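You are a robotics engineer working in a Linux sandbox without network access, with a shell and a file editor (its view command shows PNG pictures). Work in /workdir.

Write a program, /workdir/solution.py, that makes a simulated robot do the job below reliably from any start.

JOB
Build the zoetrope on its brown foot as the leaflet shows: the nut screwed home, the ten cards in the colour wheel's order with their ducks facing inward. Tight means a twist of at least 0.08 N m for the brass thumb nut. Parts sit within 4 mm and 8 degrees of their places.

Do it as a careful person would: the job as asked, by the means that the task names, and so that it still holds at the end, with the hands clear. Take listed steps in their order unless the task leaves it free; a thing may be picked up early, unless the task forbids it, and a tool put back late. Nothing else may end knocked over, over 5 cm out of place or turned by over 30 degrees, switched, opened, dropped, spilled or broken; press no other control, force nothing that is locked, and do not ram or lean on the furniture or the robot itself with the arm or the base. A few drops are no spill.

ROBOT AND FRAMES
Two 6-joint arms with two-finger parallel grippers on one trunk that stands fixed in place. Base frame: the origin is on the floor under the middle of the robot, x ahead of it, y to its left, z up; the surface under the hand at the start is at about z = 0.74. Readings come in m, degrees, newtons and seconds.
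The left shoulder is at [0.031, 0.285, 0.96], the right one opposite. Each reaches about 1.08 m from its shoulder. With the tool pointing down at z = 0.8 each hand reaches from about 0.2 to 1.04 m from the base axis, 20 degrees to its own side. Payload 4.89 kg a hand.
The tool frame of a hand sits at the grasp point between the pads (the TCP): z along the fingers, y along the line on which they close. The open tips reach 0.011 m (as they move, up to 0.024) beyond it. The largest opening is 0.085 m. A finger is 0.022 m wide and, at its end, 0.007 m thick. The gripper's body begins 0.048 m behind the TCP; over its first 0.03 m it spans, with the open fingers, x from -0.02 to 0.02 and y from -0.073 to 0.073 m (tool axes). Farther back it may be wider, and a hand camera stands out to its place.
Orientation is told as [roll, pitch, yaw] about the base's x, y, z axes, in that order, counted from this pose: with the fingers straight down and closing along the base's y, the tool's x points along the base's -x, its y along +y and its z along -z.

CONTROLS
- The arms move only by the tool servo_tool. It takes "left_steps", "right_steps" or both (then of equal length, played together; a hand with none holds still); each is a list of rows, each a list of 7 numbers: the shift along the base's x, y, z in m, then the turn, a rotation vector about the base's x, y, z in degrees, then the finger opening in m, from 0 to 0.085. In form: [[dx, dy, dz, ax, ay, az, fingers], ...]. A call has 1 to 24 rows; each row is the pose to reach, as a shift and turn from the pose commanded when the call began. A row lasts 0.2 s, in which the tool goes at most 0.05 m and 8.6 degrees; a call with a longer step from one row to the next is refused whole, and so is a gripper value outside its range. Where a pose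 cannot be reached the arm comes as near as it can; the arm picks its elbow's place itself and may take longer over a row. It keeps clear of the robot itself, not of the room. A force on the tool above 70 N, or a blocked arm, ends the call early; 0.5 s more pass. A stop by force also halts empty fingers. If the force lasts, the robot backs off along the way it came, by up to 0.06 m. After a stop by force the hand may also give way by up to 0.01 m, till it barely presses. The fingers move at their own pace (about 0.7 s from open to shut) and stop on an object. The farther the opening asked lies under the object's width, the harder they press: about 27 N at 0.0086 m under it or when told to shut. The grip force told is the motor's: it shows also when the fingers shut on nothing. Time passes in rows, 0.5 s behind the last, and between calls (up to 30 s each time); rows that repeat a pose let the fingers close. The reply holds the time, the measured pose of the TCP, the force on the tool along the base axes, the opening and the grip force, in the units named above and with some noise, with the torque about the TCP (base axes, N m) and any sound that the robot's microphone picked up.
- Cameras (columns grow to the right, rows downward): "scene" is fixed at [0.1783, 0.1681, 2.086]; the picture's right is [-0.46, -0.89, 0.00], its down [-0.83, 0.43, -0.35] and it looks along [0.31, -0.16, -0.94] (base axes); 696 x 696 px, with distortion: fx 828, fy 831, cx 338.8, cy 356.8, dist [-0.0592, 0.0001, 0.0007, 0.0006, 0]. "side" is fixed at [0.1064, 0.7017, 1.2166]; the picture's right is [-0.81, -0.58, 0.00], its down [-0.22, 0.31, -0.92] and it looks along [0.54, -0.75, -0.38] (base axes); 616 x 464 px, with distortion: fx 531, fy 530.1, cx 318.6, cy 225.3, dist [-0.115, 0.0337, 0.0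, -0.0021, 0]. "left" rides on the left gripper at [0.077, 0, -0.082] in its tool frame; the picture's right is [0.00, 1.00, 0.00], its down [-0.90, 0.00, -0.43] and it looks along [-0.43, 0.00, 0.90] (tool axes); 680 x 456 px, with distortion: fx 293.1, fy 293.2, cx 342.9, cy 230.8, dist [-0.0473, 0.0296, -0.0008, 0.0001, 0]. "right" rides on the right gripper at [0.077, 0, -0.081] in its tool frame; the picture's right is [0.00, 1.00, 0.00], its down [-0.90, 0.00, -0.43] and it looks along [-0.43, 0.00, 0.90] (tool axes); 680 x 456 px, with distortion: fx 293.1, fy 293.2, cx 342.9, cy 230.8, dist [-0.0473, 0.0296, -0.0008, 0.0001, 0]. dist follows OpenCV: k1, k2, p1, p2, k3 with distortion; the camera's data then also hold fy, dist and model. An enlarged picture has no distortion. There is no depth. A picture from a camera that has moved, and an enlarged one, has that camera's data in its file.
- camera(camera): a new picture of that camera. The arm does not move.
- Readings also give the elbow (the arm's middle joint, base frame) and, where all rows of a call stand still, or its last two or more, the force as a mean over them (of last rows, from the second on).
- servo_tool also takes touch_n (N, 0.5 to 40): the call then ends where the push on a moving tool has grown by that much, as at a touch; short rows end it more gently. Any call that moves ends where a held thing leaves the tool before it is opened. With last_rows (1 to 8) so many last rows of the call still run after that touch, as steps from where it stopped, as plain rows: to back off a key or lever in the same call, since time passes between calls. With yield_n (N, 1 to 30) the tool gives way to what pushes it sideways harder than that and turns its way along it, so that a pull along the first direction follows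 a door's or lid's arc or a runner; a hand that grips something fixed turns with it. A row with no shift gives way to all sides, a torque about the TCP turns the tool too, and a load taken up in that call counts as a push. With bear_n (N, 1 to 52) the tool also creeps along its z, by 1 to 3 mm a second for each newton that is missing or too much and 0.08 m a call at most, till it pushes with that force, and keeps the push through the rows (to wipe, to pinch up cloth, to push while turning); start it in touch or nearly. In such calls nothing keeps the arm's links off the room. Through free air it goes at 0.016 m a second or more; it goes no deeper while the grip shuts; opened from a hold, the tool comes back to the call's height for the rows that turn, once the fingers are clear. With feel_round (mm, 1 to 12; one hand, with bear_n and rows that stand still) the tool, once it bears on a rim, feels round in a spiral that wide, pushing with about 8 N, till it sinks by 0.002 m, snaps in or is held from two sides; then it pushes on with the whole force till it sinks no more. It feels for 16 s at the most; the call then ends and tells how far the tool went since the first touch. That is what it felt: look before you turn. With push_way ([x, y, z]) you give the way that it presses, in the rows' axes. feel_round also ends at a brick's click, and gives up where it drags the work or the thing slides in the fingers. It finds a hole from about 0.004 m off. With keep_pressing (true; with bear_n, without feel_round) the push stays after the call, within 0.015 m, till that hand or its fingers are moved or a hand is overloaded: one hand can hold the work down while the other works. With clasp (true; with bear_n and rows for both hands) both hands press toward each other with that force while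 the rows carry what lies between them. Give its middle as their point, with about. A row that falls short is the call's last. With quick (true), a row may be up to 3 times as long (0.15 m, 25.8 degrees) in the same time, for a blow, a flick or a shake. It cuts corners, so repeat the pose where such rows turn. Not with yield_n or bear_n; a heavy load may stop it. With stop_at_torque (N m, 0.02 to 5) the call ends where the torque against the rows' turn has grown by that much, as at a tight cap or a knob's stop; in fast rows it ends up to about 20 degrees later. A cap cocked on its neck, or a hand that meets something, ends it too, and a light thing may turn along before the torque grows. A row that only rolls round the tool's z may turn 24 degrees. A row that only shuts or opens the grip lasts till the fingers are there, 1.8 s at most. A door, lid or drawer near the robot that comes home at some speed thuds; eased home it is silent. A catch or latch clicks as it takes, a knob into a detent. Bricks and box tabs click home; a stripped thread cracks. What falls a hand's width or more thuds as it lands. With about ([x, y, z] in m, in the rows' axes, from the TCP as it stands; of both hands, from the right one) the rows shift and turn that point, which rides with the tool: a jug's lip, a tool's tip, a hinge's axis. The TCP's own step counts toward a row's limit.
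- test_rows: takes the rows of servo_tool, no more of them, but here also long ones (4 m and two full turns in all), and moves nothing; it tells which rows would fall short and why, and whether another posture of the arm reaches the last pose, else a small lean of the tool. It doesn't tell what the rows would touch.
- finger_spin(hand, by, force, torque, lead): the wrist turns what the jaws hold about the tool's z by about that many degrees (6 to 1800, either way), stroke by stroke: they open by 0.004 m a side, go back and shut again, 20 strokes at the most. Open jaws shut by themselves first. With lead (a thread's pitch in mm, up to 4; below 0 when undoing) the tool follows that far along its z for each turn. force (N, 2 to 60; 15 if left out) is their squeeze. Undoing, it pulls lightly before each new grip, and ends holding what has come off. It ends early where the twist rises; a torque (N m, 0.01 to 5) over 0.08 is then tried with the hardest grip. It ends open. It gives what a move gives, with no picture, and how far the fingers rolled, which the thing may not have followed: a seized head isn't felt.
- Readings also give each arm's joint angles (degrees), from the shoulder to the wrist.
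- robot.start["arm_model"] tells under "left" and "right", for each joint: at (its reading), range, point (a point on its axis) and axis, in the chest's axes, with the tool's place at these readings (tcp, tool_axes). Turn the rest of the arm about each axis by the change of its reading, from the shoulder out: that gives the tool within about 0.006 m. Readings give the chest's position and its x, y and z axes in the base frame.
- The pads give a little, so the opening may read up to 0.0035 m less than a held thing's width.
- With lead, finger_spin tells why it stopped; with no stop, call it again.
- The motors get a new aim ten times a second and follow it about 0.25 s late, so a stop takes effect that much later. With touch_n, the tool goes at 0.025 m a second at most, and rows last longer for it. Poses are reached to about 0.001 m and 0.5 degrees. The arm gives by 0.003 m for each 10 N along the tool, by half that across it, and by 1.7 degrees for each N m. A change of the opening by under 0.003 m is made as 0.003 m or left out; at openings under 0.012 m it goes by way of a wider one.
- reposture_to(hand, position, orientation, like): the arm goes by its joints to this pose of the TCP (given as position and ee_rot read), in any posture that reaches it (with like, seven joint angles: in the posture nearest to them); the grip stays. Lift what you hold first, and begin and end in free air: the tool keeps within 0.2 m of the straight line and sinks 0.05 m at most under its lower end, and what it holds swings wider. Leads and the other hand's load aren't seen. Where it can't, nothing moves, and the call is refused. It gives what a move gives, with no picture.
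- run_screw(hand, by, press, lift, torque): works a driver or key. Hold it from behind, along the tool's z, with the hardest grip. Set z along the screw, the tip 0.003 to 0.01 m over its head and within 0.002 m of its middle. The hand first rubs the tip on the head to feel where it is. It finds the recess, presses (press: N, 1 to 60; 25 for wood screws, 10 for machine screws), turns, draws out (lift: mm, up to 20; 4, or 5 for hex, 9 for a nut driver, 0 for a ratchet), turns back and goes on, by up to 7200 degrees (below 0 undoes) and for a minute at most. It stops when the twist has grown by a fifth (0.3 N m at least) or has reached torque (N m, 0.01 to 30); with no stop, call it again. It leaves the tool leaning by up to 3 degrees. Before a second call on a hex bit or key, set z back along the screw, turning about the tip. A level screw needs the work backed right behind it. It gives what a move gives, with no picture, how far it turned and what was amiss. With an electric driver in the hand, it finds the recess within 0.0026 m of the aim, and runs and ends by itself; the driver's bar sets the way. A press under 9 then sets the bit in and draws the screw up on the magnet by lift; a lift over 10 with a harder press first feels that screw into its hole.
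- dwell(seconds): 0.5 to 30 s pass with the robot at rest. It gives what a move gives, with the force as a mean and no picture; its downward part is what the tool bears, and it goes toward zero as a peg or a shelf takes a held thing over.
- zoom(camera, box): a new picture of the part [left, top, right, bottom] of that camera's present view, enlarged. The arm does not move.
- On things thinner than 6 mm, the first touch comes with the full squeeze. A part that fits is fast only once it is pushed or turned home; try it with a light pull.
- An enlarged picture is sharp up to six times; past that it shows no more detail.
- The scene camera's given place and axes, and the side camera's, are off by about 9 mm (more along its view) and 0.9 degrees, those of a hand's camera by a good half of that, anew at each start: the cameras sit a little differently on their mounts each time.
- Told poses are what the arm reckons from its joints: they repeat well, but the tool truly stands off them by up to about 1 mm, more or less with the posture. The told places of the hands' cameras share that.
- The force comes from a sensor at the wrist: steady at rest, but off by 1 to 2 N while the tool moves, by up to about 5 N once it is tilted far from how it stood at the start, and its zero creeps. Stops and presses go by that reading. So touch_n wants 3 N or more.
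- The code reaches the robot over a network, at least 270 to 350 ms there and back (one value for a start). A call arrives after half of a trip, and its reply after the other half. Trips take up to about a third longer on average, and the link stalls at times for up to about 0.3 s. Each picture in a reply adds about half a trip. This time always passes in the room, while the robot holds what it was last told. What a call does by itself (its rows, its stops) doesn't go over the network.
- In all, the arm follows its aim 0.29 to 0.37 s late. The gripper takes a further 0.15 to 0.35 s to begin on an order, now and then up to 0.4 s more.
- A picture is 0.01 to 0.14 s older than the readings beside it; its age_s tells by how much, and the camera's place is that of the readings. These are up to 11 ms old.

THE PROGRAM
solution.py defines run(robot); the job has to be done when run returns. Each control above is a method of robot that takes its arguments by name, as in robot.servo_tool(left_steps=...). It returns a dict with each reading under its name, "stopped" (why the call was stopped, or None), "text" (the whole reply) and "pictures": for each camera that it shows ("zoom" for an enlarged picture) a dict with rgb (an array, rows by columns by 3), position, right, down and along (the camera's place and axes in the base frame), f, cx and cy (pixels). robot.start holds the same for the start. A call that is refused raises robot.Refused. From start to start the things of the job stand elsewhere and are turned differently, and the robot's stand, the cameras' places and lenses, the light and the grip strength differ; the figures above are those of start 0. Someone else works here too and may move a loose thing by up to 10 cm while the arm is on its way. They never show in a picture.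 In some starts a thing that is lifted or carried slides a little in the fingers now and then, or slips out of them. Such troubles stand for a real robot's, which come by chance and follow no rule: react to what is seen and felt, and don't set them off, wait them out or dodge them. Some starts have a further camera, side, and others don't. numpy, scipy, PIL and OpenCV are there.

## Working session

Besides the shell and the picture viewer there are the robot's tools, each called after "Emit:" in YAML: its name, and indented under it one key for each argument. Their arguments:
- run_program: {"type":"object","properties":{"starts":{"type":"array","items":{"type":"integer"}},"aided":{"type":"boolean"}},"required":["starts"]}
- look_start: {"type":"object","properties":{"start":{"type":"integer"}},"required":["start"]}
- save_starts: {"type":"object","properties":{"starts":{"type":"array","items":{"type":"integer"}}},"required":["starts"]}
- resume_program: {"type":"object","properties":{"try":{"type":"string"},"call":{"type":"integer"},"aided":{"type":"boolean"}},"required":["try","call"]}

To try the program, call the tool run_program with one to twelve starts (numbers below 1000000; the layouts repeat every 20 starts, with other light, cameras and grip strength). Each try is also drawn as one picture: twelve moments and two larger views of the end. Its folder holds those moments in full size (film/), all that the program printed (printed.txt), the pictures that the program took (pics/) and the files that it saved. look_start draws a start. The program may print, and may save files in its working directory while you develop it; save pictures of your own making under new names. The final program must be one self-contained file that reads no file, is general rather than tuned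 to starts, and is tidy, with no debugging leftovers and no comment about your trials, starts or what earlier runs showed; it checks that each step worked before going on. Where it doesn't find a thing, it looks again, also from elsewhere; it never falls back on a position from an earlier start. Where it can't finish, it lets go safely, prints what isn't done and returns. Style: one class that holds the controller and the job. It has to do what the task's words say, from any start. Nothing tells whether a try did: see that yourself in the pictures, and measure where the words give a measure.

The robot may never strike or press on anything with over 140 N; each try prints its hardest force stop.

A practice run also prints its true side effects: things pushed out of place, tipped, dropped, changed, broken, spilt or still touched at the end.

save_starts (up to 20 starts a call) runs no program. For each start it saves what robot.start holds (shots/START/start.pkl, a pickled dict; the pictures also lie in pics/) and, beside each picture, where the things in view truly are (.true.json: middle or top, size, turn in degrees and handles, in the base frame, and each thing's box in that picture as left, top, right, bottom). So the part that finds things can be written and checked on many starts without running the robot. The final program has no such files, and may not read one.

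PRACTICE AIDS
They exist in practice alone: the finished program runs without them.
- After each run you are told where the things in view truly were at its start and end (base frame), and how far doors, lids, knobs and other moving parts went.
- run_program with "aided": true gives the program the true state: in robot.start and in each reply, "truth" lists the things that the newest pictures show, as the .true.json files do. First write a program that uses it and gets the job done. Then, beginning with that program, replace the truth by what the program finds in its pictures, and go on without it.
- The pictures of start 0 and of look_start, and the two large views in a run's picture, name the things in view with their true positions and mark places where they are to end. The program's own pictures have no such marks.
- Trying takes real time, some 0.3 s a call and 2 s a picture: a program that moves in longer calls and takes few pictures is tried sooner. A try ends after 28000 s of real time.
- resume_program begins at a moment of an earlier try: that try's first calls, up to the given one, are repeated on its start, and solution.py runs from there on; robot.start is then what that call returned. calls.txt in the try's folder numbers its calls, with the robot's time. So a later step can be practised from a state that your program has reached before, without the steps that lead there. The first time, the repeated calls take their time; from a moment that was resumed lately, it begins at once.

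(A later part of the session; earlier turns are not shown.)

```bash
cd /workdir/dev; cat src/b_robot.py
```

```text
# ---------------------------------------------------------------- the gripper's shape

def tip_reach(opening):
    """How far the fingertips reach beyond the tool point."""
    return float(np.interp(opening, [0.025, 0.04, 0.055, 0.07, 0.085], [0.0245, 0.0233, 0.0208, 0.017, 0.0112]))


def finger_boxes(opening):
    """Boxes round the fingers and their links: lower and upper corner in the tool's frame."""
    tip, inner = tip_reach(opening), opening / 2
    one_side = [((-0.011, inner, tip - 0.040), (0.011, inner + 0.008, tip)),
                ((-0.011, inner, tip - 0.040), (0.011, inner + 0.015, tip - 0.008)),
                ((-0.018, inner, tip - 0.055), (0.018, inner + 0.024, tip - 0.032)),
                ((-0.020, 0.0, -0.080), (0.020, 0.5 * inner + 0.052, tip - 0.052))]
    return [np.array(box) * [1, side, 1] for box in one_side for side in (-1, 1)]


def box_corners(box):
    return np.array([[x, y, z] for x in box[:, 0] for y in box[:, 1] for z in box[:, 2]])


class Zoetrope:
    """The controller of both arms and the job."""

    def __init__(self, robot):
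        self.robot = robot
        self.state = robot.start
        self.grid = grid_outline()
        self.opening = {hand: WIDE for hand in HANDS}
        self.told_mount = {hand: inverse(self.told_tool(hand)) @ make_view(robot.start["pictures"][hand]).told
                           for hand in HANDS}
        self.mount = dict(self.told_mount)
        self.board = {}
        self.survey = []
        self.axis = FOOT_PLACE.copy()
        self.loose = {}
        self.rack = {}
        self.done = []

    # ------------------------------------------------------------ moving

    def told_tool(self, hand):
        roll, pitch, yaw = self.state[hand + "_ee_rot"]
        return tool_pose(self.state[hand + "_position"], yaw, roll, pitch)

    def tool(self, hand):
        return inverse(self.board[hand]) @ self.told_tool(hand)

    def play(self, hand, path, **options):
        """Runs the tool through poses of the board's frame; returns why it stopped early, if it did."""
        origin = self.told_tool(hand)
        path = [self.board[hand] @ place for place in path]
        for first in range(0, len(path), 24):
            rows = [[*(place[:3, 3] - origin[:3, 3]),
                     *Rotation.from_matrix(place[:3, :3] @ origin[:3, :3].T).as_rotvec(degrees=True),
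                     self.opening[hand]] for place in path[first:first + 24]]
            self.state = self.robot.servo_tool(**{hand + "_steps": np.array(rows).tolist()}, **options)
            if self.state["stopped"]:
                self.say(hand, 'STOP ' + self.state["stopped"][:110])  #DBG
                return self.state["stopped"]
            origin = path[first:first + 24][-1]
        return None

    def move(self, hand, *goals, step=0.04, settle=1, **options):
        """Goes to each goal in a straight line, turning the wrist the way that keeps within its range."""
        path, here = [], self.tool(hand)
        for goal in goals:
            start, end = (np.r_[place[:3, 3], tool_angles(place)] for place in (here, goal))
            way = end - start
            count = int(max(1, np.ceil(np.linalg.norm(way[:3]) / step), np.ceil(np.linalg.norm(way[3:]) / 7.5)))
            path += [tool_pose(row[:3], *row[3:]) for row in np.linspace(start, end, count + 1)[1:]]
            here = goal
        return self.play(hand, path + path[-1:] * settle, **options)

    def set_fingers(self, hand, opening):
        self.opening[hand] = opening
        self.state = self.robot.servo_tool(**{hand + "_steps": [[0, 0, 0, 0, 0, 0, opening]] * 2})

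    def width(self, hand):
        return self.state[hand + "_grip_width"]

    def rise(self, hand, height):
        """The present tool pose, raised to at least this height."""
        here = self.tool(hand)
        return shifted(here, UP * max(0, height - here[2, 3]))

    def wrist_middle(self, hand, position):
        """The yaw at which the wrist stands in the middle of its range."""
        way = apply(self.board[hand], position)[:2] - [0.06, 0.42 * SIDE[hand]]
        offset = np.degrees(np.arcsin(0.134 / max(np.linalg.norm(way), 0.2)))
        return bearing(way) + SIDE[hand] * offset - bearing(self.board[hand][:3, 0])

    def twist(self, hand, tool):
        return abs(tool_angles(tool)[0] - self.wrist_middle(hand, tool[:3, 3]))

    def spare_reach(self, hand, tool):
        """How much farther from its shoulder the arm could put this tool pose."""
        told = self.board[hand] @ tool
        wrist = told[:3, 3] - 0.242 * told[:3, 2] - [0.06, 0.42 * SIDE[hand], 0.96]
        level = np.sqrt(max(wrist[0] ** 2 + wrist[1] ** 2 - 0.134 ** 2, 0))
        return 0.817 - np.hypot(level - 0.1, wrist[2])

    def within_reach(self, hand, tool):
        """The same pose, drawn toward the shoulder as far as it needs."""
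        shoulder = apply(inverse(self.board[hand]), [0.06, 0.42 * SIDE[hand], 0])
        inward = (shoulder - tool[:3, 3]) * [1, 1, 0]
        while self.spare_reach(hand, tool) < 0.015:
            tool = shifted(tool, 0.005 * inward / np.linalg.norm(inward))
        return tool

    def park(self, hand):
        self.move(hand, self.within_reach(hand, self.rise(hand, 0.18)),
                  tool_pose([-0.1, 0.3 * SIDE[hand], 0.23]), settle=0)

    def travel(self, hand, goal, height=0.16, **options):
        """Goes up to a clear height, over to the goal and down to it, with the other arm out of the way."""
        other = HANDS[1 - HANDS.index(hand)]
        if np.linalg.norm((self.tool(other) - goal)[:2, 3]) < options.pop("apart", 0.26):
            self.make_room(other, goal)
        over = shifted(goal, UP * max(0, height - goal[2, 3]))
        return self.move(hand, self.within_reach(hand, self.rise(hand, height)),
                         self.within_reach(hand, over), goal, **options)

    def make_room(self, hand, place):
        y = SIDE[hand] * max(0.3, SIDE[hand] * place[1, 3] + 0.3)
        self.move(hand, self.within_reach(hand, self.rise(hand, 0.18)), tool_pose([-0.1, y, 0.23]), settle=0)

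    def viewpoint(self, hand, camera, yaw=0.0, roll=0.0, pitch=0.0):
        """The tool pose that puts the hand's camera at this place."""
        tool = tool_pose((0, 0, 0), yaw, roll, pitch)
        return shifted(tool, camera - apply(tool, self.mount[hand][:3, 3]))

    # ------------------------------------------------------------ looking

    def snap(self, hand, box=(0, 0, 680, 456)):
        """A picture from a hand's camera, with its pose in the board's frame."""
        view = make_view(self.robot.zoom(camera=hand, box=[int(edge) for edge in box])["pictures"]["zoom"])
        view.tool = inverse(self.board[hand]) @ view.told @ inverse(self.told_mount[hand])
        view.pose = view.tool @ self.mount[hand]
        view.hidden = np.zeros(view.rgb.shape[:2], np.float32)
        for box in finger_boxes(self.state[hand + "_grip_width"]):
            corners = np.clip(project(view, apply(view.tool, box_corners(box))), -9999, 9999)
            cv2.fillConvexPoly(view.hidden, cv2.convexHull(corners.astype(np.int32)), 1.0)
        return view

    def register(self, hand, view, reaches=(0.004, 0.002, 0.001)):
        """Corrects a view's pose, and with it the board's place for this arm, by the mat's grid."""
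        slack = reaches[0] * np.array([1, 1, 1, 100, 100, 100])
        change, agree, _ = fit_outline([view], self.grid, np.eye(4), slack, reaches, find_lines)
        if agree < 100:
            return False
        view.pose, view.tool = inverse(change) @ view.pose, inverse(change) @ view.tool
        self.board[hand] = self.board[hand] @ change
        return True

    def look(self, hand):
        view = self.snap(hand)
        self.register(hand, view)
        view.white = white_of(view)
        return view

    def close_up(self, hand, view, point, half):
        """An enlarged picture of what lies within half of a point of the view just taken."""
        size = np.clip(half * view.f / ((point - view.pose[:3, 3]) @ view.pose[:3, 2]) / 228, 1 / 6, 1)
        size = size * np.array([340, 228])
        middle = np.clip(project(view, point), size, [680, 456] - size)
        near = self.snap(hand, [*(middle - size), *(middle + size)])
        near.white = view.white
        return near

    # ------------------------------------------------------------ board and cameras

    def rough_board(self, views):
        """The pose of the mat-sized rectangle that holds the most blue."""
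        step, best = 0.005, (-np.inf, None)
        flat = plane_points(np.zeros(3), (0.65, 0.85), step)
        for yaw in range(-44, 45, 2):
            frame = pose([0.7, 0, 0.74 + BOARD_THICKNESS], turn(yaw))
            points = apply(frame, flat)
            blue = sum(np.nan_to_num((blueness(sample(view.rgb, project(view, points))) > 0.1) * 1.0)
                       for view in views)
            score = cv2.blur(blue, tuple(int(2 * half / step) | 1 for half in MAT[::-1]))
            if score.max() > best[0]:
                best = score.max(), frame @ pose(flat.reshape(-1, 3)[score.argmax()])
        return best[1]

    def lock_on_grid(self, hand, view):
        """Finds the grid from a rough guess, and the right cell of it by the mat's rim."""
        fits = [fit_outline([view], self.grid, pose([x, y, 0]), [0.02, 0.02, 0.01, 1, 1, 3],
                            (0.02, 0.012, 0.006, 0.002), find_lines)
                for x in (0, -0.017, 0.017) for y in (0, -0.017, 0.017)]
        change, agree, _ = max(fits, key=lambda fit: fit[1])
        if agree < 150:
            return False
        flat = plane_points(np.zeros(3), MAT + 0.1, 0.005)
        pixels = project(view, apply(change, flat))
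        blue = (blueness(sample(view.rgb, pixels, 0.0)) > 0.1) - 0.1
        blue *= in_sight(view, pixels)
        cells = [CELL * (i, j) for i in (0, -1, 1) for j in (0, -1, 1, -2, 2)]
        cell = max(cells, key=lambda shift: blue[(np.abs(flat[..., :2] - shift) < MAT).all(-1)].sum())
        change = change @ pose([*cell, 0])
        view.pose, view.tool = inverse(change) @ view.pose, inverse(change) @ view.tool
        self.board[hand] = self.board[hand] @ change
        return self.register(hand, view)

    def calibrate(self, hand):
        """Finds the board, and how the camera truly sits on the hand, from views with the wrist turned."""
        side = SIDE[hand]
        for x, y in ((-0.02, 0.2), (-0.08, 0.15), (0.02, 0.25)):
            self.move(hand, self.within_reach(hand, tool_pose([x, y * side, 0.27])))
            views = [self.snap(hand)]
            if self.lock_on_grid(hand, views[0]):
                break
        else:
            raise RuntimeError("the mat's grid was not found")
        self.survey.append(views[0])
        views = []
        middle = self.within_reach(hand, tool_pose([-0.03, 0.09 * side, 0.2]))[:3, 3]
        for angles in ((0, 0, 0), (0, 22, 0), (0, -22, 0), (100 * side, 0, 0), (-100 * side, 0, 0)):
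            self.move(hand, tool_pose(middle, *angles), settle=2)
            view = self.snap(hand)
            if self.register(hand, view, (0.018, 0.01, 0.004, 0.002, 0.001)):
                views.append(view)
                if len(views) > 2:
                    self.solve_mount(hand, views)
        if len(views) < 4:
            raise RuntimeError(f"the {hand} camera could not be calibrated")
        self.survey += views
        for view in self.survey:
            view.white = white_of(view)

    def solve_mount(self, hand, views):
        tools = [view.told @ inverse(self.told_mount[hand]) for view in views]
        board = self.board[hand]

        def misses(change):
            mount, frame = self.told_mount[hand] @ motion(change[:6]), board @ motion(change[6:])
            errors = [six_of(inverse(frame @ view.pose) @ tool @ mount) for tool, view in zip(tools, views)]
            return np.r_[(np.array(errors) / np.repeat([0.0003, 0.001], 3)).ravel(), change[:6] / 0.01]

        fit = least_squares(misses, np.zeros(12), x_scale=0.001, loss="soft_l1")
        self.mount[hand] = self.told_mount[hand] @ motion(fit.x[:6])
        self.board[hand] = board @ motion(fit.x[6:])

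    def set_up(self):
        pictures = self.robot.start["pictures"]
        board = self.rough_board([make_view(pictures[name]) for name in ("left", "right", "scene")])
        self.board = {hand: board for hand in HANDS}
        self.park("right")
        for hand in HANDS:
            self.calibrate(hand)
            self.park(hand)

    def say(self, hand, *text):  #DBG
        t = self.tool(hand); l = self.state  #DBG
        print('[%d %.0fs]' % (getattr(self.robot, 'k', 0), l['time_s']), hand[0], *text, '| tcp', (t[:3, 3] * 1000).round(1), tool_angles(t).round(1), 'F', l[hand + '_wrist_force'], 'w', l[hand + '_grip_width'])  #DBG
```

```bash
cd /workdir/dev; cat src/c_job.py
```

```text
    # ------------------------------------------------------------ finding things

    def sweep(self):
        """Fresh views of the whole board and the table round it."""
        self.survey = []
        for hand in HANDS:
            self.opening[hand] = WIDE
            for x, y in ((0.09, 0.22), (0.06, 0.04), (-0.1, 0.08), (-0.1, 0.3)):
                self.travel(hand, self.within_reach(hand, tool_pose([x, y * SIDE[hand], 0.23])))
                self.survey.append(self.look(hand))

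    def take_stock(self):
        """Notes where the loose parts seem to lie, so as to keep clear of them."""
        for name in ("bead", "disc", "washer", "nut", "band"):
            found = [] if name in self.done else candidates(self.survey, name)
            if found:
                self.loose[name] = pose(found[0][0])
            print('stock', name, [((p[:2] * 1000).round(), round(s, 2)) for p, s in found[:2]])  #DBG

    def measure(self, hand, name, near):
        """The pose of a loose part that the hand's camera sees in the neighbourhood of a place, or None."""
        view = self.look(hand)
        for point, _ in candidates([view], name, near[2], near, (0.2, 0.2))[:2]:
            if name == "band":
                place, _, share = fit_band([view], pose(point), [0.01, 0.01, 0.008, 8, 8, 1e-3])
            elif name == "disc":
                place, _, share = fit_disc(self.close_up(hand, view, point, 0.1), pose(point),
                                           [0.015, 0.015, 0.008, 8, 8, 20])
            else:
                shifts = spread(0.003, 0.001)
                place, _, share = fit_ring(self.close_up(hand, view, point, 0.03), name, pose(point),
                                           [0.003, 0.003, 0.0002, 0.1, 0.1, 1e-3], raster(shifts, shifts, 0, 0, 0, 0))
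            self.say(hand, 'measure', name, (place[:3, 3] * 1000).round(1), 'tilt %.1f share %.2f' % (tilt_of(place), share))  #DBG
            if share > 0.4:
                return place
        return None

    def find(self, name):
        """Looks closely at the likely places of a part; surveys the board afresh if it is at none."""
        for attempt in range(3):
            if attempt:
                self.sweep()
                self.take_stock()
            for point, _ in candidates(self.survey, name)[:2]:
                hand = "left" if point[1] > 0 else "right"
                self.opening[hand] = WIDE
                self.travel(hand, self.within_reach(hand, tool_pose([*point[:2] + [0.02, 0], 0.16])))
                place = self.measure(hand, name, point)
                if place is not None:
                    return place
        raise RuntimeError(f"the {name} was not found")

    def view_spindle(self, hand):
        """Looks straight down the spindle and measures where it stands; returns the view."""
        camera = self.axis + 0.235 * UP
        tools = [self.viewpoint(hand, camera, yaw) for yaw in range(-120, 121, 15)]
        now = tool_angles(self.tool(hand))[0]
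        tool = min(tools, key=lambda t: abs(tool_angles(t)[0] - now) + 1e4 * max(0, 0.02 - self.spare_reach(hand, t))
                   + 1e3 * (self.twist(hand, t) > 160))
        self.travel(hand, tool, settle=2)
        view = self.look(hand)
        near, rim, shifts = self.close_up(hand, view, self.axis + TIP * UP, 0.022), circle(TIP_RADIUS, 0, 36), spread(0.003, 0.0002)
        guess = pose(FOOT_PLACE + TIP * UP)
        start = best_guess(near, rim, guess @ raster(shifts, shifts, 0, 0, 0, 0), 0.0003)
        tip, _, share = fit_outline([near], rim, start, [0.001, 0.001, 1e-5, 0.01, 0.01, 0.01], (0.0004, 0.0003),
                                    edge_finder(least=0.02))
        self.say(hand, 'spindle', (tip[:3, 3] * 1000).round(2), 'share %.2f' % share)  #DBG
        if share > 0.5:
            self.axis = tip[:3, 3] * [1, 1, 0]
        return view, near, share > 0.5

    # ------------------------------------------------------------ picking things up

    def obstacles(self, skip):
        """Points on everything that stands on or beside the board."""
        def wall(points, top):
            return np.vstack([points * [1, 1, 0] + z * UP for z in np.arange(top, -0.001, -0.012)])

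        def post(place, radius, top):
            return wall(circle(radius, 0, int(radius * 900) + 6)[:, :3] + place, top)

        points = [plane_points(np.r_[RACK_CORNERS.mean(0), RACK_TOP], np.ptp(RACK_CORNERS, axis=0) / 2, 0.008).reshape(-1, 3),
                  post(self.axis, FOOT_RADIUS, FOOT_TOP), post(self.axis, 0.066, 0.01), post(self.axis, 0.004, TIP)]
        points += [post(np.r_[peg, 0], 0.003, 0.008) for peg in PEGS]
        points += [wall(segment((x, y - 0.018, 0), (x, y + 0.018, 0), 0.006)[:, :3], RACK_FLOOR + CARD_HEIGHT)
                   for x, y in (place[:2, 3] for place in self.rack.values())]
        points += [segment((0.19 + 0.577 * z, -0.21, z), (0.19 + 0.577 * z, 0.21, z), 0.01)[:, :3]
                   for z in np.arange(0, 0.24, 0.012)]
        points += [wall(segment((-0.2, 0.445, 0), (0.2, 0.445, 0), 0.01)[:, :3], 0.08)]
        if "disc" in self.done:
            points += [post(self.axis, DISC_RADIUS, PARTS["disc"].seat + RIM), post(self.axis, 0.014, SHOULDER)]
        if len(self.rack) < 10:
            points += [post(self.axis, 0.068, CARD_TOPS)]
        for name, place in self.loose.items():
            if name == skip:
                continue
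            if name in ("band", "disc"):
                points.append(post(place[:3, 3], DISC_RADIUS, BAND_HEIGHT + 0.012))
            if name != "band":
                points.append(post(place[:3, 3], PARTS[name].radius, place[2, 3] + PARTS[name].height))
        return np.vstack(points)

    def clearance(self, hand, tool, opening, points):
        """The least distance from the gripper and its camera to any of these points."""
        camera = self.mount[hand][:3, 3]
        boxes = np.array(finger_boxes(opening) + [[(-0.042, -0.05, -0.2), (0.042, 0.05, -0.075)],
                                                  [camera - (0.04, 0.025, 0.03), camera + (0.022, 0.025, 0.016)]])
        local = apply(inverse(tool), points)[:, None]
        return np.linalg.norm(np.maximum(np.maximum(boxes[:, 0] - local, local - boxes[:, 1]), 0), axis=-1).min()

    def grips(self, name, place):
        """The tool poses in which a part can be taken, each with a cost, and the opening they need."""
        tip = tip_reach(0)
        if name == "band":
            wall = np.array([(BAND_OUTER + BAND_INNER) / 2, 0, BAND_HEIGHT - BAND_PINCH + tip])
            return [(place @ pose(rotation=turn(way)) @ tool_pose(wall, yaw), 0.0)
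                    for way in range(0, 360, 10) for yaw in (-90, 90)], 0.024
        part, options = PARTS[name], []
        for lean in (0,) if name == "disc" else (0, -8, -16, -24):
            corner = 0.011 * np.sin(np.radians(abs(lean)))
            reach = tool_pose([0.25 * corner, 0, part.pinch + corner], pitch=lean) @ pose([0, 0, -tip])
            options += [(place @ pose(rotation=turn(yaw)) @ reach, 0.04 * abs(lean) + 0.3 * (lean != 0))
                        for yaw in range(0, 360, 15)]
        return options, 2 * part.radius + 0.016

    def plan_grip(self, name, place):
        """The hand, tool pose and opening that take a part with the most room and reach to spare."""
        options, opening = self.grips(name, place)
        points = self.obstacles(name)
        points = points[np.linalg.norm((points - place[:3, 3])[:, :2], axis=1) < 0.2]
        best = (np.inf, None, None)
        for hand in HANDS:
            for tool, cost in options:
                hover = shifted(tool, 0.06 * UP)
                spare = min(self.spare_reach(hand, tool), self.spare_reach(hand, hover))
                cost += 0.003 * self.twist(hand, tool) + 10 * max(0, 0.05 - spare) - 3 * SIDE[hand] * place[1, 3]
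                if spare < 0.01 or self.twist(hand, tool) > 150 or abs(tool_angles(tool)[0]) > 165 or cost > best[0]:
                    continue
                cost += 300 * max(0, 0.012 - self.clearance(hand, tool, opening, points))
                sight = np.linspace(apply(tool, [0, 0, 0.012]), apply(hover, self.mount[hand][:3, 3]), 16)
                cost += 100 * max(0, 0.016 - np.linalg.norm(points[:, None] - sight, axis=-1).min())
                best = min(best, (cost, hand, tool), key=lambda option: option[0])
        if best[1] is None:
            raise RuntimeError(f"the {name} lies out of reach")
        print('plan', name, best[1], tool_angles(best[2]).round(), 'cost %.2f clear %.1f spare %.0f' % (best[0], 1000 * self.clearance(best[1], best[2], opening, points), 1000 * self.spare_reach(best[1], best[2])))  #DBG
        return best[1], best[2], opening

    def holds(self, hand, thickness):
        return thickness - 0.0045 < self.width(hand) < thickness + 0.002 and self.width(hand) > 0.001

    def pick(self, name):
        """Takes a loose part; returns the hand and the part's pose in the tool's frame, or None."""
        place = self.find(name)
        for _ in range(4):
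            self.loose[name] = place
            hand, tool, self.opening[hand] = self.plan_grip(name, place)
            self.travel(hand, shifted(tool, 0.06 * UP), settle=2)
            seen = self.measure(hand, name, place[:3, 3])
            if seen is None:
                return None
            shift, place = (seen - place)[:3, 3], seen
            if np.linalg.norm(shift) < 0.004:
                break
        else:
            return None
        tool = shifted(tool, shift * [1, 1, 0.5])
        self.move(hand, tool @ pose([0, 0, -0.035]), settle=0)
        self.move(hand, tool, step=0.005, touch_n=5)
        if np.linalg.norm((self.tool(hand) - tool)[:3, 3]) < 0.003:
            self.set_fingers(hand, 0.0)
            self.say(hand, 'gripped', name)  #DBG
            if self.holds(hand, BAND_OUTER - BAND_INNER if name == "band" else 2 * PARTS[name].radius):
                held = inverse(self.tool(hand)) @ place
                self.move(hand, shifted(self.tool(hand), 0.025 * UP), step=0.008, settle=0)
                return hand, held
            self.set_fingers(hand, self.grips(name, place)[1])
        self.move(hand, shifted(tool, 0.06 * UP))
        return None

    # ------------------------------------------------------------ parts on the spindle

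    def bring(self, hand, held, goal, drop=0.006):
        """Brings a held part down to a pose in steps, each of which corrects what the last one missed."""
        for rest in (drop, drop / 2, 0, 0, 0):
            target = shifted(goal, rest * UP)
            miss = (target - self.tool(hand) @ held)[:3, 3]
            if rest == 0 and np.hypot(*miss[:2]) < 0.0004 and abs(miss[2]) < 0.001:
                break
            here = self.tool(hand)
            wanted = target @ inverse(held)
            if np.linalg.norm(six_of(inverse(here) @ wanted)[3:]) < np.radians(0.7):
                wanted = shifted(here, miss)
            if self.move(hand, wanted, settle=2):
                break
        self.say(hand, 'brought', ((self.tool(hand) @ held - goal)[:3, 3] * 1000).round(2))  #DBG

    def level_goal(self, hand, held, position):
        """A level pose there for a held round part, turned so that the arm is at ease."""
        def strain(goal):
            tool = goal @ inverse(held)
            return 0.002 * self.twist(hand, tool) - 10 * min(self.spare_reach(hand, tool), 0.05)

        return min((pose(position, turn(yaw)) for yaw in range(0, 360, 5)), key=strain)

    def measure_held(self, hand, name, held):
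        """Where a ring or the disc sits in the fingers now, or None if it is gone."""
        if not self.holds(hand, 2 * PARTS[name].radius):
            return None
        view = self.look(hand)
        guess = view.tool @ held
        if name == "disc":
            near = view
            place, _, share = fit_disc(near, guess, [0.005, 0.005, 0.005, 5, 5, 20])
        else:
            near = self.close_up(hand, view, apply(guess, PARTS[name].height * UP), 0.03)
            shifts = spread(0.008, 0.001)
            place, _, share = fit_ring(near, name, near.tool @ held, [0.005, 0.0004, 0.005, 0.5, 10, 1e-3],
                                       raster(shifts, 0, shifts, 0, spread(20, 5), 0))
        self.say(hand, 'held', name, (six_of(inverse(near.tool @ held) @ place) * [1e3, 1e3, 1e3, 57.3, 57.3, 57.3]).round(1), 'share %.2f' % share)  #DBG
        return inverse(near.tool) @ place if share > 0.3 else held

    def put_on_spindle(self, hand, name, held):
        """Lowers a held part down the spindle and lets go of it there; False if it did not get on."""
        part = PARTS[name]
        across = np.cross(np.cross(held[:3, 2], [0, 1.0, 0]), [0, -1.0, 0])
        across /= np.linalg.norm(across)
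        held = pose(held[:3, 3] * [1, 0, 1], np.c_[np.cross([0, 1.0, 0], across), [0, 1, 0], across])
        lowest, passed = (THREAD_START, THREAD_START + 0.0025) if name == "nut" else (part.seat, SHOULDER - 0.004)
        for _ in range(4):
            goal = self.level_goal(hand, held, self.axis + (TIP + 0.012) * UP)
            tool = goal @ inverse(held)
            self.travel(hand, tool, tool[2, 3], settle=2)
            held = self.measure_held(hand, name, held)
            if held is None:
                return False
            goal = pose(self.axis, turn(bearing((self.tool(hand) @ held)[:3, 0])))
            self.bring(hand, held, shifted(goal, (TIP + 0.002) * UP))

            def underside():
                return (self.tool(hand) @ held)[2, 3]

            def lower(height, step):
                return self.move(hand, shifted(self.tool(hand), (height - underside()) * UP), step=step, touch_n=4)

            lower(max(lowest - 0.001, SHOULDER - 0.007), 0.0015)
            if underside() > passed and self.holds(hand, 2 * part.radius):
                self.play(hand, [self.tool(hand)] * 3, bear_n=5, feel_round=2, push_way=[0, 0, -1])
                self.say(hand, 'felt %.1f' % (underside() * 1000))  #DBG
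            if not self.holds(hand, 2 * part.radius):
                return False
            if underside() < passed:
                palm = apply(self.tool(hand), [0, 0, -0.044])[2]
                lower(max(lowest + 0.0005, underside() + TIP - palm), 0.004)
                self.say(hand, 'lowered %.1f' % (underside() * 1000))  #DBG
                self.set_fingers(hand, 2 * part.radius + 0.016)
                return True
            self.move(hand, shifted(self.tool(hand), (TIP + 0.012 - underside()) * UP), step=0.01)
        raise RuntimeError(f"the {name} would not go on the spindle")

    def height_on_spindle(self, hand, name):
        """How high a part's underside is on the spindle, or None if it is not on it."""
        self.opening[hand] = WIDE if name != "nut" else self.opening[hand]
        view, near, _ = self.view_spindle(hand)
        guess = pose(self.axis + PARTS[name].seat * UP)
        if name == "disc":
            place, _, share = max((fit_disc(view, shifted(guess, up * UP), [0.002, 0.002, 0.01, 1, 1, 20])
                                   for up in (0, 0.015, 0.03, 0.045)), key=lambda fit: fit[2])
        else:
            rim = circle(PARTS[name].radius, PARTS[name].height)
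            heights = np.arange(-0.002, TIP + 0.002 - PARTS[name].seat, 0.001)
            start = best_guess(near, rim, guess @ raster(0, 0, heights, 0, 0, 0), 0.0006)
            place, _, share = fit_outline([near], rim, start, [0.001, 0.001, 0.004, 0.1, 0.1, 1e-3], (0.001, 0.0005), edge_finder())
        self.say(hand, 'on spindle', name, (place[:3, 3] * 1000).round(1), 'tilt %.1f share %.2f' % (tilt_of(place), share))  #DBG
        return place[2, 3] if share > 0.4 else None

    def mount_part(self, name):
        for _ in range(6):
            picked = self.pick(name)
            if picked is None:
                continue
            hand, held = picked
            if not self.put_on_spindle(hand, name, held):
                continue
            self.move(hand, self.rise(hand, TIP + 0.04), step=0.02, settle=0)
            height = self.height_on_spindle(hand, name)
            if height is not None:
                self.loose.pop(name, None)
                return hand
        raise RuntimeError(f"the {name} could not be mounted")

    def screw_nut(self, hand):
        """Turns the nut down stroke by stroke until it resists."""
        middle = np.clip(self.wrist_middle(hand, self.axis), -35, 35)
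        position = self.axis + (THREAD_START + 0.002 + tip_reach(0)) * UP
        self.opening[hand] = 0.036
        self.travel(hand, tool_pose(position + 0.02 * UP, middle + 138), position[2] + 0.02, settle=2)
        self.look(hand)
        for stroke in range(12):
            self.bring(hand, np.eye(4), tool_pose(position, middle + 138), 0.0 if stroke else 0.006)
            self.set_fingers(hand, 0.0)
            self.say(hand, 'stroke', stroke, self.state[hand + '_ft_torque'])  #DBG
            start = self.tool(hand)
            rows = [start @ pose(rotation=turn(angle)) for angle in np.linspace(0, 276, 15 if stroke < 6 else 47)[1:]]
            stopped = self.play(hand, rows, bear_n=3, stop_at_torque=0.06)
            self.say(hand, 'turned', self.state[hand + '_ft_torque'])  #DBG
            if stopped:
                for k in range(14):  #DBG
                    self.play(hand, [self.tool(hand) @ pose(rotation=turn(2))] * 3, bear_n=8); self.say(hand, 'tq', self.state[hand + '_ft_torque'], self.state['text'][-100:] if 'sound' in self.state['text'] else '')  #DBG
                    if abs(self.state[hand + '_ft_torque'][2]) > 0.17: break  #DBG
                break
            self.set_fingers(hand, 0.036)
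            end = self.tool(hand)
            back = wrap(middle + 138 - tool_angles(end)[0] - 180) + 180
            self.play(hand, [end @ pose(rotation=turn(angle)) for angle in np.linspace(0, -back, 14)[1:]])
        self.set_fingers(hand, 0.036)
        self.move(hand, self.rise(hand, TIP + 0.045), step=0.02, settle=0)
        self.height_on_spindle(hand, "nut")

    # ------------------------------------------------------------ cards

    def read_rack(self):
        """Notes which card stands where in the rack."""
        for back in (0.1, 0.085, 0.115):
            places, colours = [], []
            self.opening["right"] = WIDE
            for x, ys in RACK_ROWS.items():
                self.travel("right", self.within_reach("right", self.viewpoint("right", np.array([x - back, -0.235, 0.26]))))
                view = self.look("right")
                places += [pose([x, y, RACK_FLOOR], turn(90)) for y in ys]
                colours += [card_colour(view, place, (0.066, 0.068, 0.07)) for place in places[len(colours):]]
            if all(colour is not None for colour in colours):
                names, worst = name_colours(colours, 0)
                print('rack', names, np.round(colours, 2).tolist(), worst)  #DBG
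                if worst < 0.45:
                    self.rack = dict(zip(names, places))
                    return
        raise RuntimeError("the cards were not all found in the rack")

    def read_wheel(self):
        """The colours of the wheel, clockwise."""
        radii = np.array([0.026, 0.033, 0.04])[:, None, None]
        for back in (0.04, 0.08, 0.0):
            self.travel("left", self.viewpoint("left", WHEEL + [-back, -0.02, 0.27]))
            view = self.look("left")
            sectors = [WHEEL + radii * heading(np.array([-8.0, 0.0, 8.0]) - 36 * k) for k in range(10)]
            names, worst = name_colours([tones(view, np.median(sample(view.rgb, project(view, sector), 0.0), (0, 1)))
                                         for sector in sectors], 1)
            print('wheel', names, worst)  #DBG
            if worst < 0.45:
                return names
        raise RuntimeError("the colour wheel could not be read")

    def watch_from(self, hand):
        """Puts a hand's camera where it looks down on the drum from its own side."""
        self.opening[hand] = WIDE
        camera = self.axis + [-0.02, 0.2 * SIDE[hand], 0.33]
        self.travel(hand, self.within_reach(hand, self.viewpoint(hand, camera, 0, -20 * SIDE[hand], 0)), settle=3, apart=0.15)
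        return self.look(hand)

    def measure_drum(self, hand, view):
        """The pose of the mounted disc."""
        guess = pose(self.axis + PARTS["disc"].seat * UP)
        place, _, share = fit_disc(self.close_up(hand, view, guess[:3, 3] + RIM * UP, 0.085), guess,
                                   [0.0015, 0.0015, 0.0005, 0.8, 0.8, 20])
        self.say(hand, 'drum', (place[:3, 3] * 1000).round(1), 'yaw %.1f tilt %.1f share %.2f' % (wrap(bearing(place[:3, 0]), 36), tilt_of(place), share))  #DBG
        return place

    def slot_pose(self, drum, way):
        """The pose for a card in the slot nearest to this bearing: duck inward, leaning in a little."""
        step = 36 * round((way - bearing(drum[:3, 0])) / 36)
        slot = drum @ pose(rotation=turn(step)) @ pose([SLOT_RADIUS, 0, SLOT_FLOOR + 0.004], turn(90))
        return slot @ pose(rotation=turn(roll=-2.3)) @ pose([0, 0, -0.004])

    def measure_card(self, watch, held):
        """Where the card sits in the right hand's fingers, as the left camera sees it."""
        guess = self.tool("right") @ held
        near = self.close_up("left", watch, apply(guess, 0.03 * UP), 0.06)
        start = best_guess(near, card_outline(), guess @ raster(spread(0.01, 0.001), 0, spread(0.012, 0.001), 0, spread(16, 2), 0), 0.0008)
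        place, _, share = fit_outline([near], card_outline(), guess, [0.005, 0.0002, 0.005, 0.2, 8, 0.2],
                                      (0.002, 0.001, 0.0006), edge_finder(least=0.03), start)
        self.say("right", 'card', (six_of(inverse(guess) @ place) * [1e3, 1e3, 1e3, 57.3, 57.3, 57.3]).round(1), 'share %.2f' % share, card_colour(near, place, (0.004, 0.008, 0.012)))  #DBG
        return inverse(self.tool("right")) @ place if share > 0.4 else held

    def set_card(self, colour, watch, way, last):
        hand, place = "right", self.rack[colour]
        held = pose([0, 0, CARD_HEIGHT - CARD_PINCH + tip_reach(0)], DOWN)
        tool = place @ inverse(held)
        self.opening[hand] = 0.016
        self.travel(hand, shifted(tool, 0.03 * UP), 0.155, settle=2, apart=0.15)
        self.look(hand)
        self.move(hand, tool, step=0.005, touch_n=4)
        self.set_fingers(hand, 0.0)
        self.say(hand, 'gripped', colour)  #DBG
        held[2, 3] = self.tool(hand)[2, 3] - RACK_FLOOR
        del self.rack[colour]
        self.move(hand, shifted(self.tool(hand), 0.016 * UP), step=0.005, settle=0)
        drum = pose(self.axis + PARTS["disc"].seat * UP, turn(way))
        outside = shifted(self.slot_pose(drum, way), 0.022 * UP + 0.02 * heading(way)) @ inverse(held)
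        self.travel(hand, outside, RACK_FLOOR + CARD_HEIGHT + 0.008 + held[2, 3], settle=2, apart=0.15)
        for _ in range(4):
            view = self.look(hand)
            slot = self.slot_pose(self.measure_drum(hand, view), way)
            held = self.measure_card(watch, held)
            self.bring(hand, held, slot @ pose([0, 0, 0.012]), 0.008)
            self.move(hand, self.tool(hand) @ held @ pose([0, 0, -0.0135]) @ inverse(held), step=0.0015, touch_n=3)
            depth = (inverse(slot) @ self.tool(hand) @ held)[2, 3]
            self.say(hand, 'in slot %.1f' % (depth * 1000))  #DBG
            if depth < 0.002:
                break
            self.move(hand, shifted(self.tool(hand), 0.012 * UP), settle=2)
        else:
            raise RuntimeError(f"the {colour} card would not go into its slot")
        if not last:
            here, pivot = self.tool(hand), pose(self.axis)
            swing = -90 - (bearing(slot[:3, 3] - self.axis) - 36)
            self.play(hand, [pivot @ pose(rotation=turn(swing * share)) @ inverse(pivot) @ here
                             for share in np.r_[(1 - np.cos(np.linspace(0, np.pi, 11)[1:])) / 2, 1]])
            self.say(hand, 'swung')  #DBG
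        self.set_fingers(hand, 0.013)
        self.move(hand, self.tool(hand) @ pose([0, 0, -0.032]), step=0.012, settle=0)

    def set_cards(self):
        order = self.read_wheel()
        self.travel("right", self.viewpoint("right", self.axis + [-0.05, -0.07, 0.25]), settle=2)
        drum = self.measure_drum("right", self.look("right"))
        way = bearing(self.slot_pose(drum, -90)[:3, 3] - self.axis)
        watch = self.watch_from("left")
        for colour in order:
            self.set_card(colour, watch, way, colour == order[-1])
            way = -90

    # ------------------------------------------------------------ band

    def set_band(self):
        hand, held = self.pick("band")
        other = HANDS[1 - HANDS.index(hand)]
        watch = self.watch_from(other)
        goal = self.level_goal(hand, held, self.axis + (CARD_TOPS + 0.016) * UP)
        tool = goal @ inverse(held)
        self.travel(hand, tool, tool[2, 3], settle=2, apart=0.1)
        for _ in range(2):
            view = self.look(hand)
            place, _, share = fit_band([view, self.close_up(other, watch, goal[:3, 3], 0.1)], view.tool @ held, [0.01, 0.01, 0.01, 8, 8, 1e-3])
            self.say(hand, 'band held', (six_of(inverse(view.tool @ held) @ place) * [1e3, 1e3, 1e3, 57.3, 57.3, 57.3]).round(1), 'share %.2f' % share)  #DBG
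            held = inverse(view.tool) @ place
            self.move(hand, goal @ inverse(held), settle=2)
        self.bring(hand, held, shifted(goal, -0.013 * UP))
        room = apply(self.tool(hand), [0, 0, tip_reach(0)])[2] - CARD_TOPS - 0.0015
        self.move(hand, shifted(self.tool(hand), -room * UP), step=0.002, touch_n=3)
        self.say(hand, 'band down', (self.tool(hand) @ held)[:3, 3])  #DBG
        self.close_up(other, watch, goal[:3, 3], 0.1)  #DBG
        self.set_fingers(hand, 0.016)
        self.move(hand, self.rise(hand, 0.19), step=0.02)
        self.close_up(other, watch, goal[:3, 3], 0.1)  #DBG

    def build(self):
        self.set_up()
        self.read_rack()
        self.travel("right", self.within_reach("right", tool_pose([0.09, -0.2, 0.23])))
        self.survey.append(self.look("right"))
        self.take_stock()
        self.view_spindle("right")
        for name in ("bead", "disc", "washer", "nut"):
            hand = self.mount_part(name)
            self.done.append(name)
        self.screw_nut(hand)
        self.set_cards()
        self.set_band()
        for hand in HANDS:
            self.park(hand)


def run(robot):
    Zoetrope(robot).build()
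```

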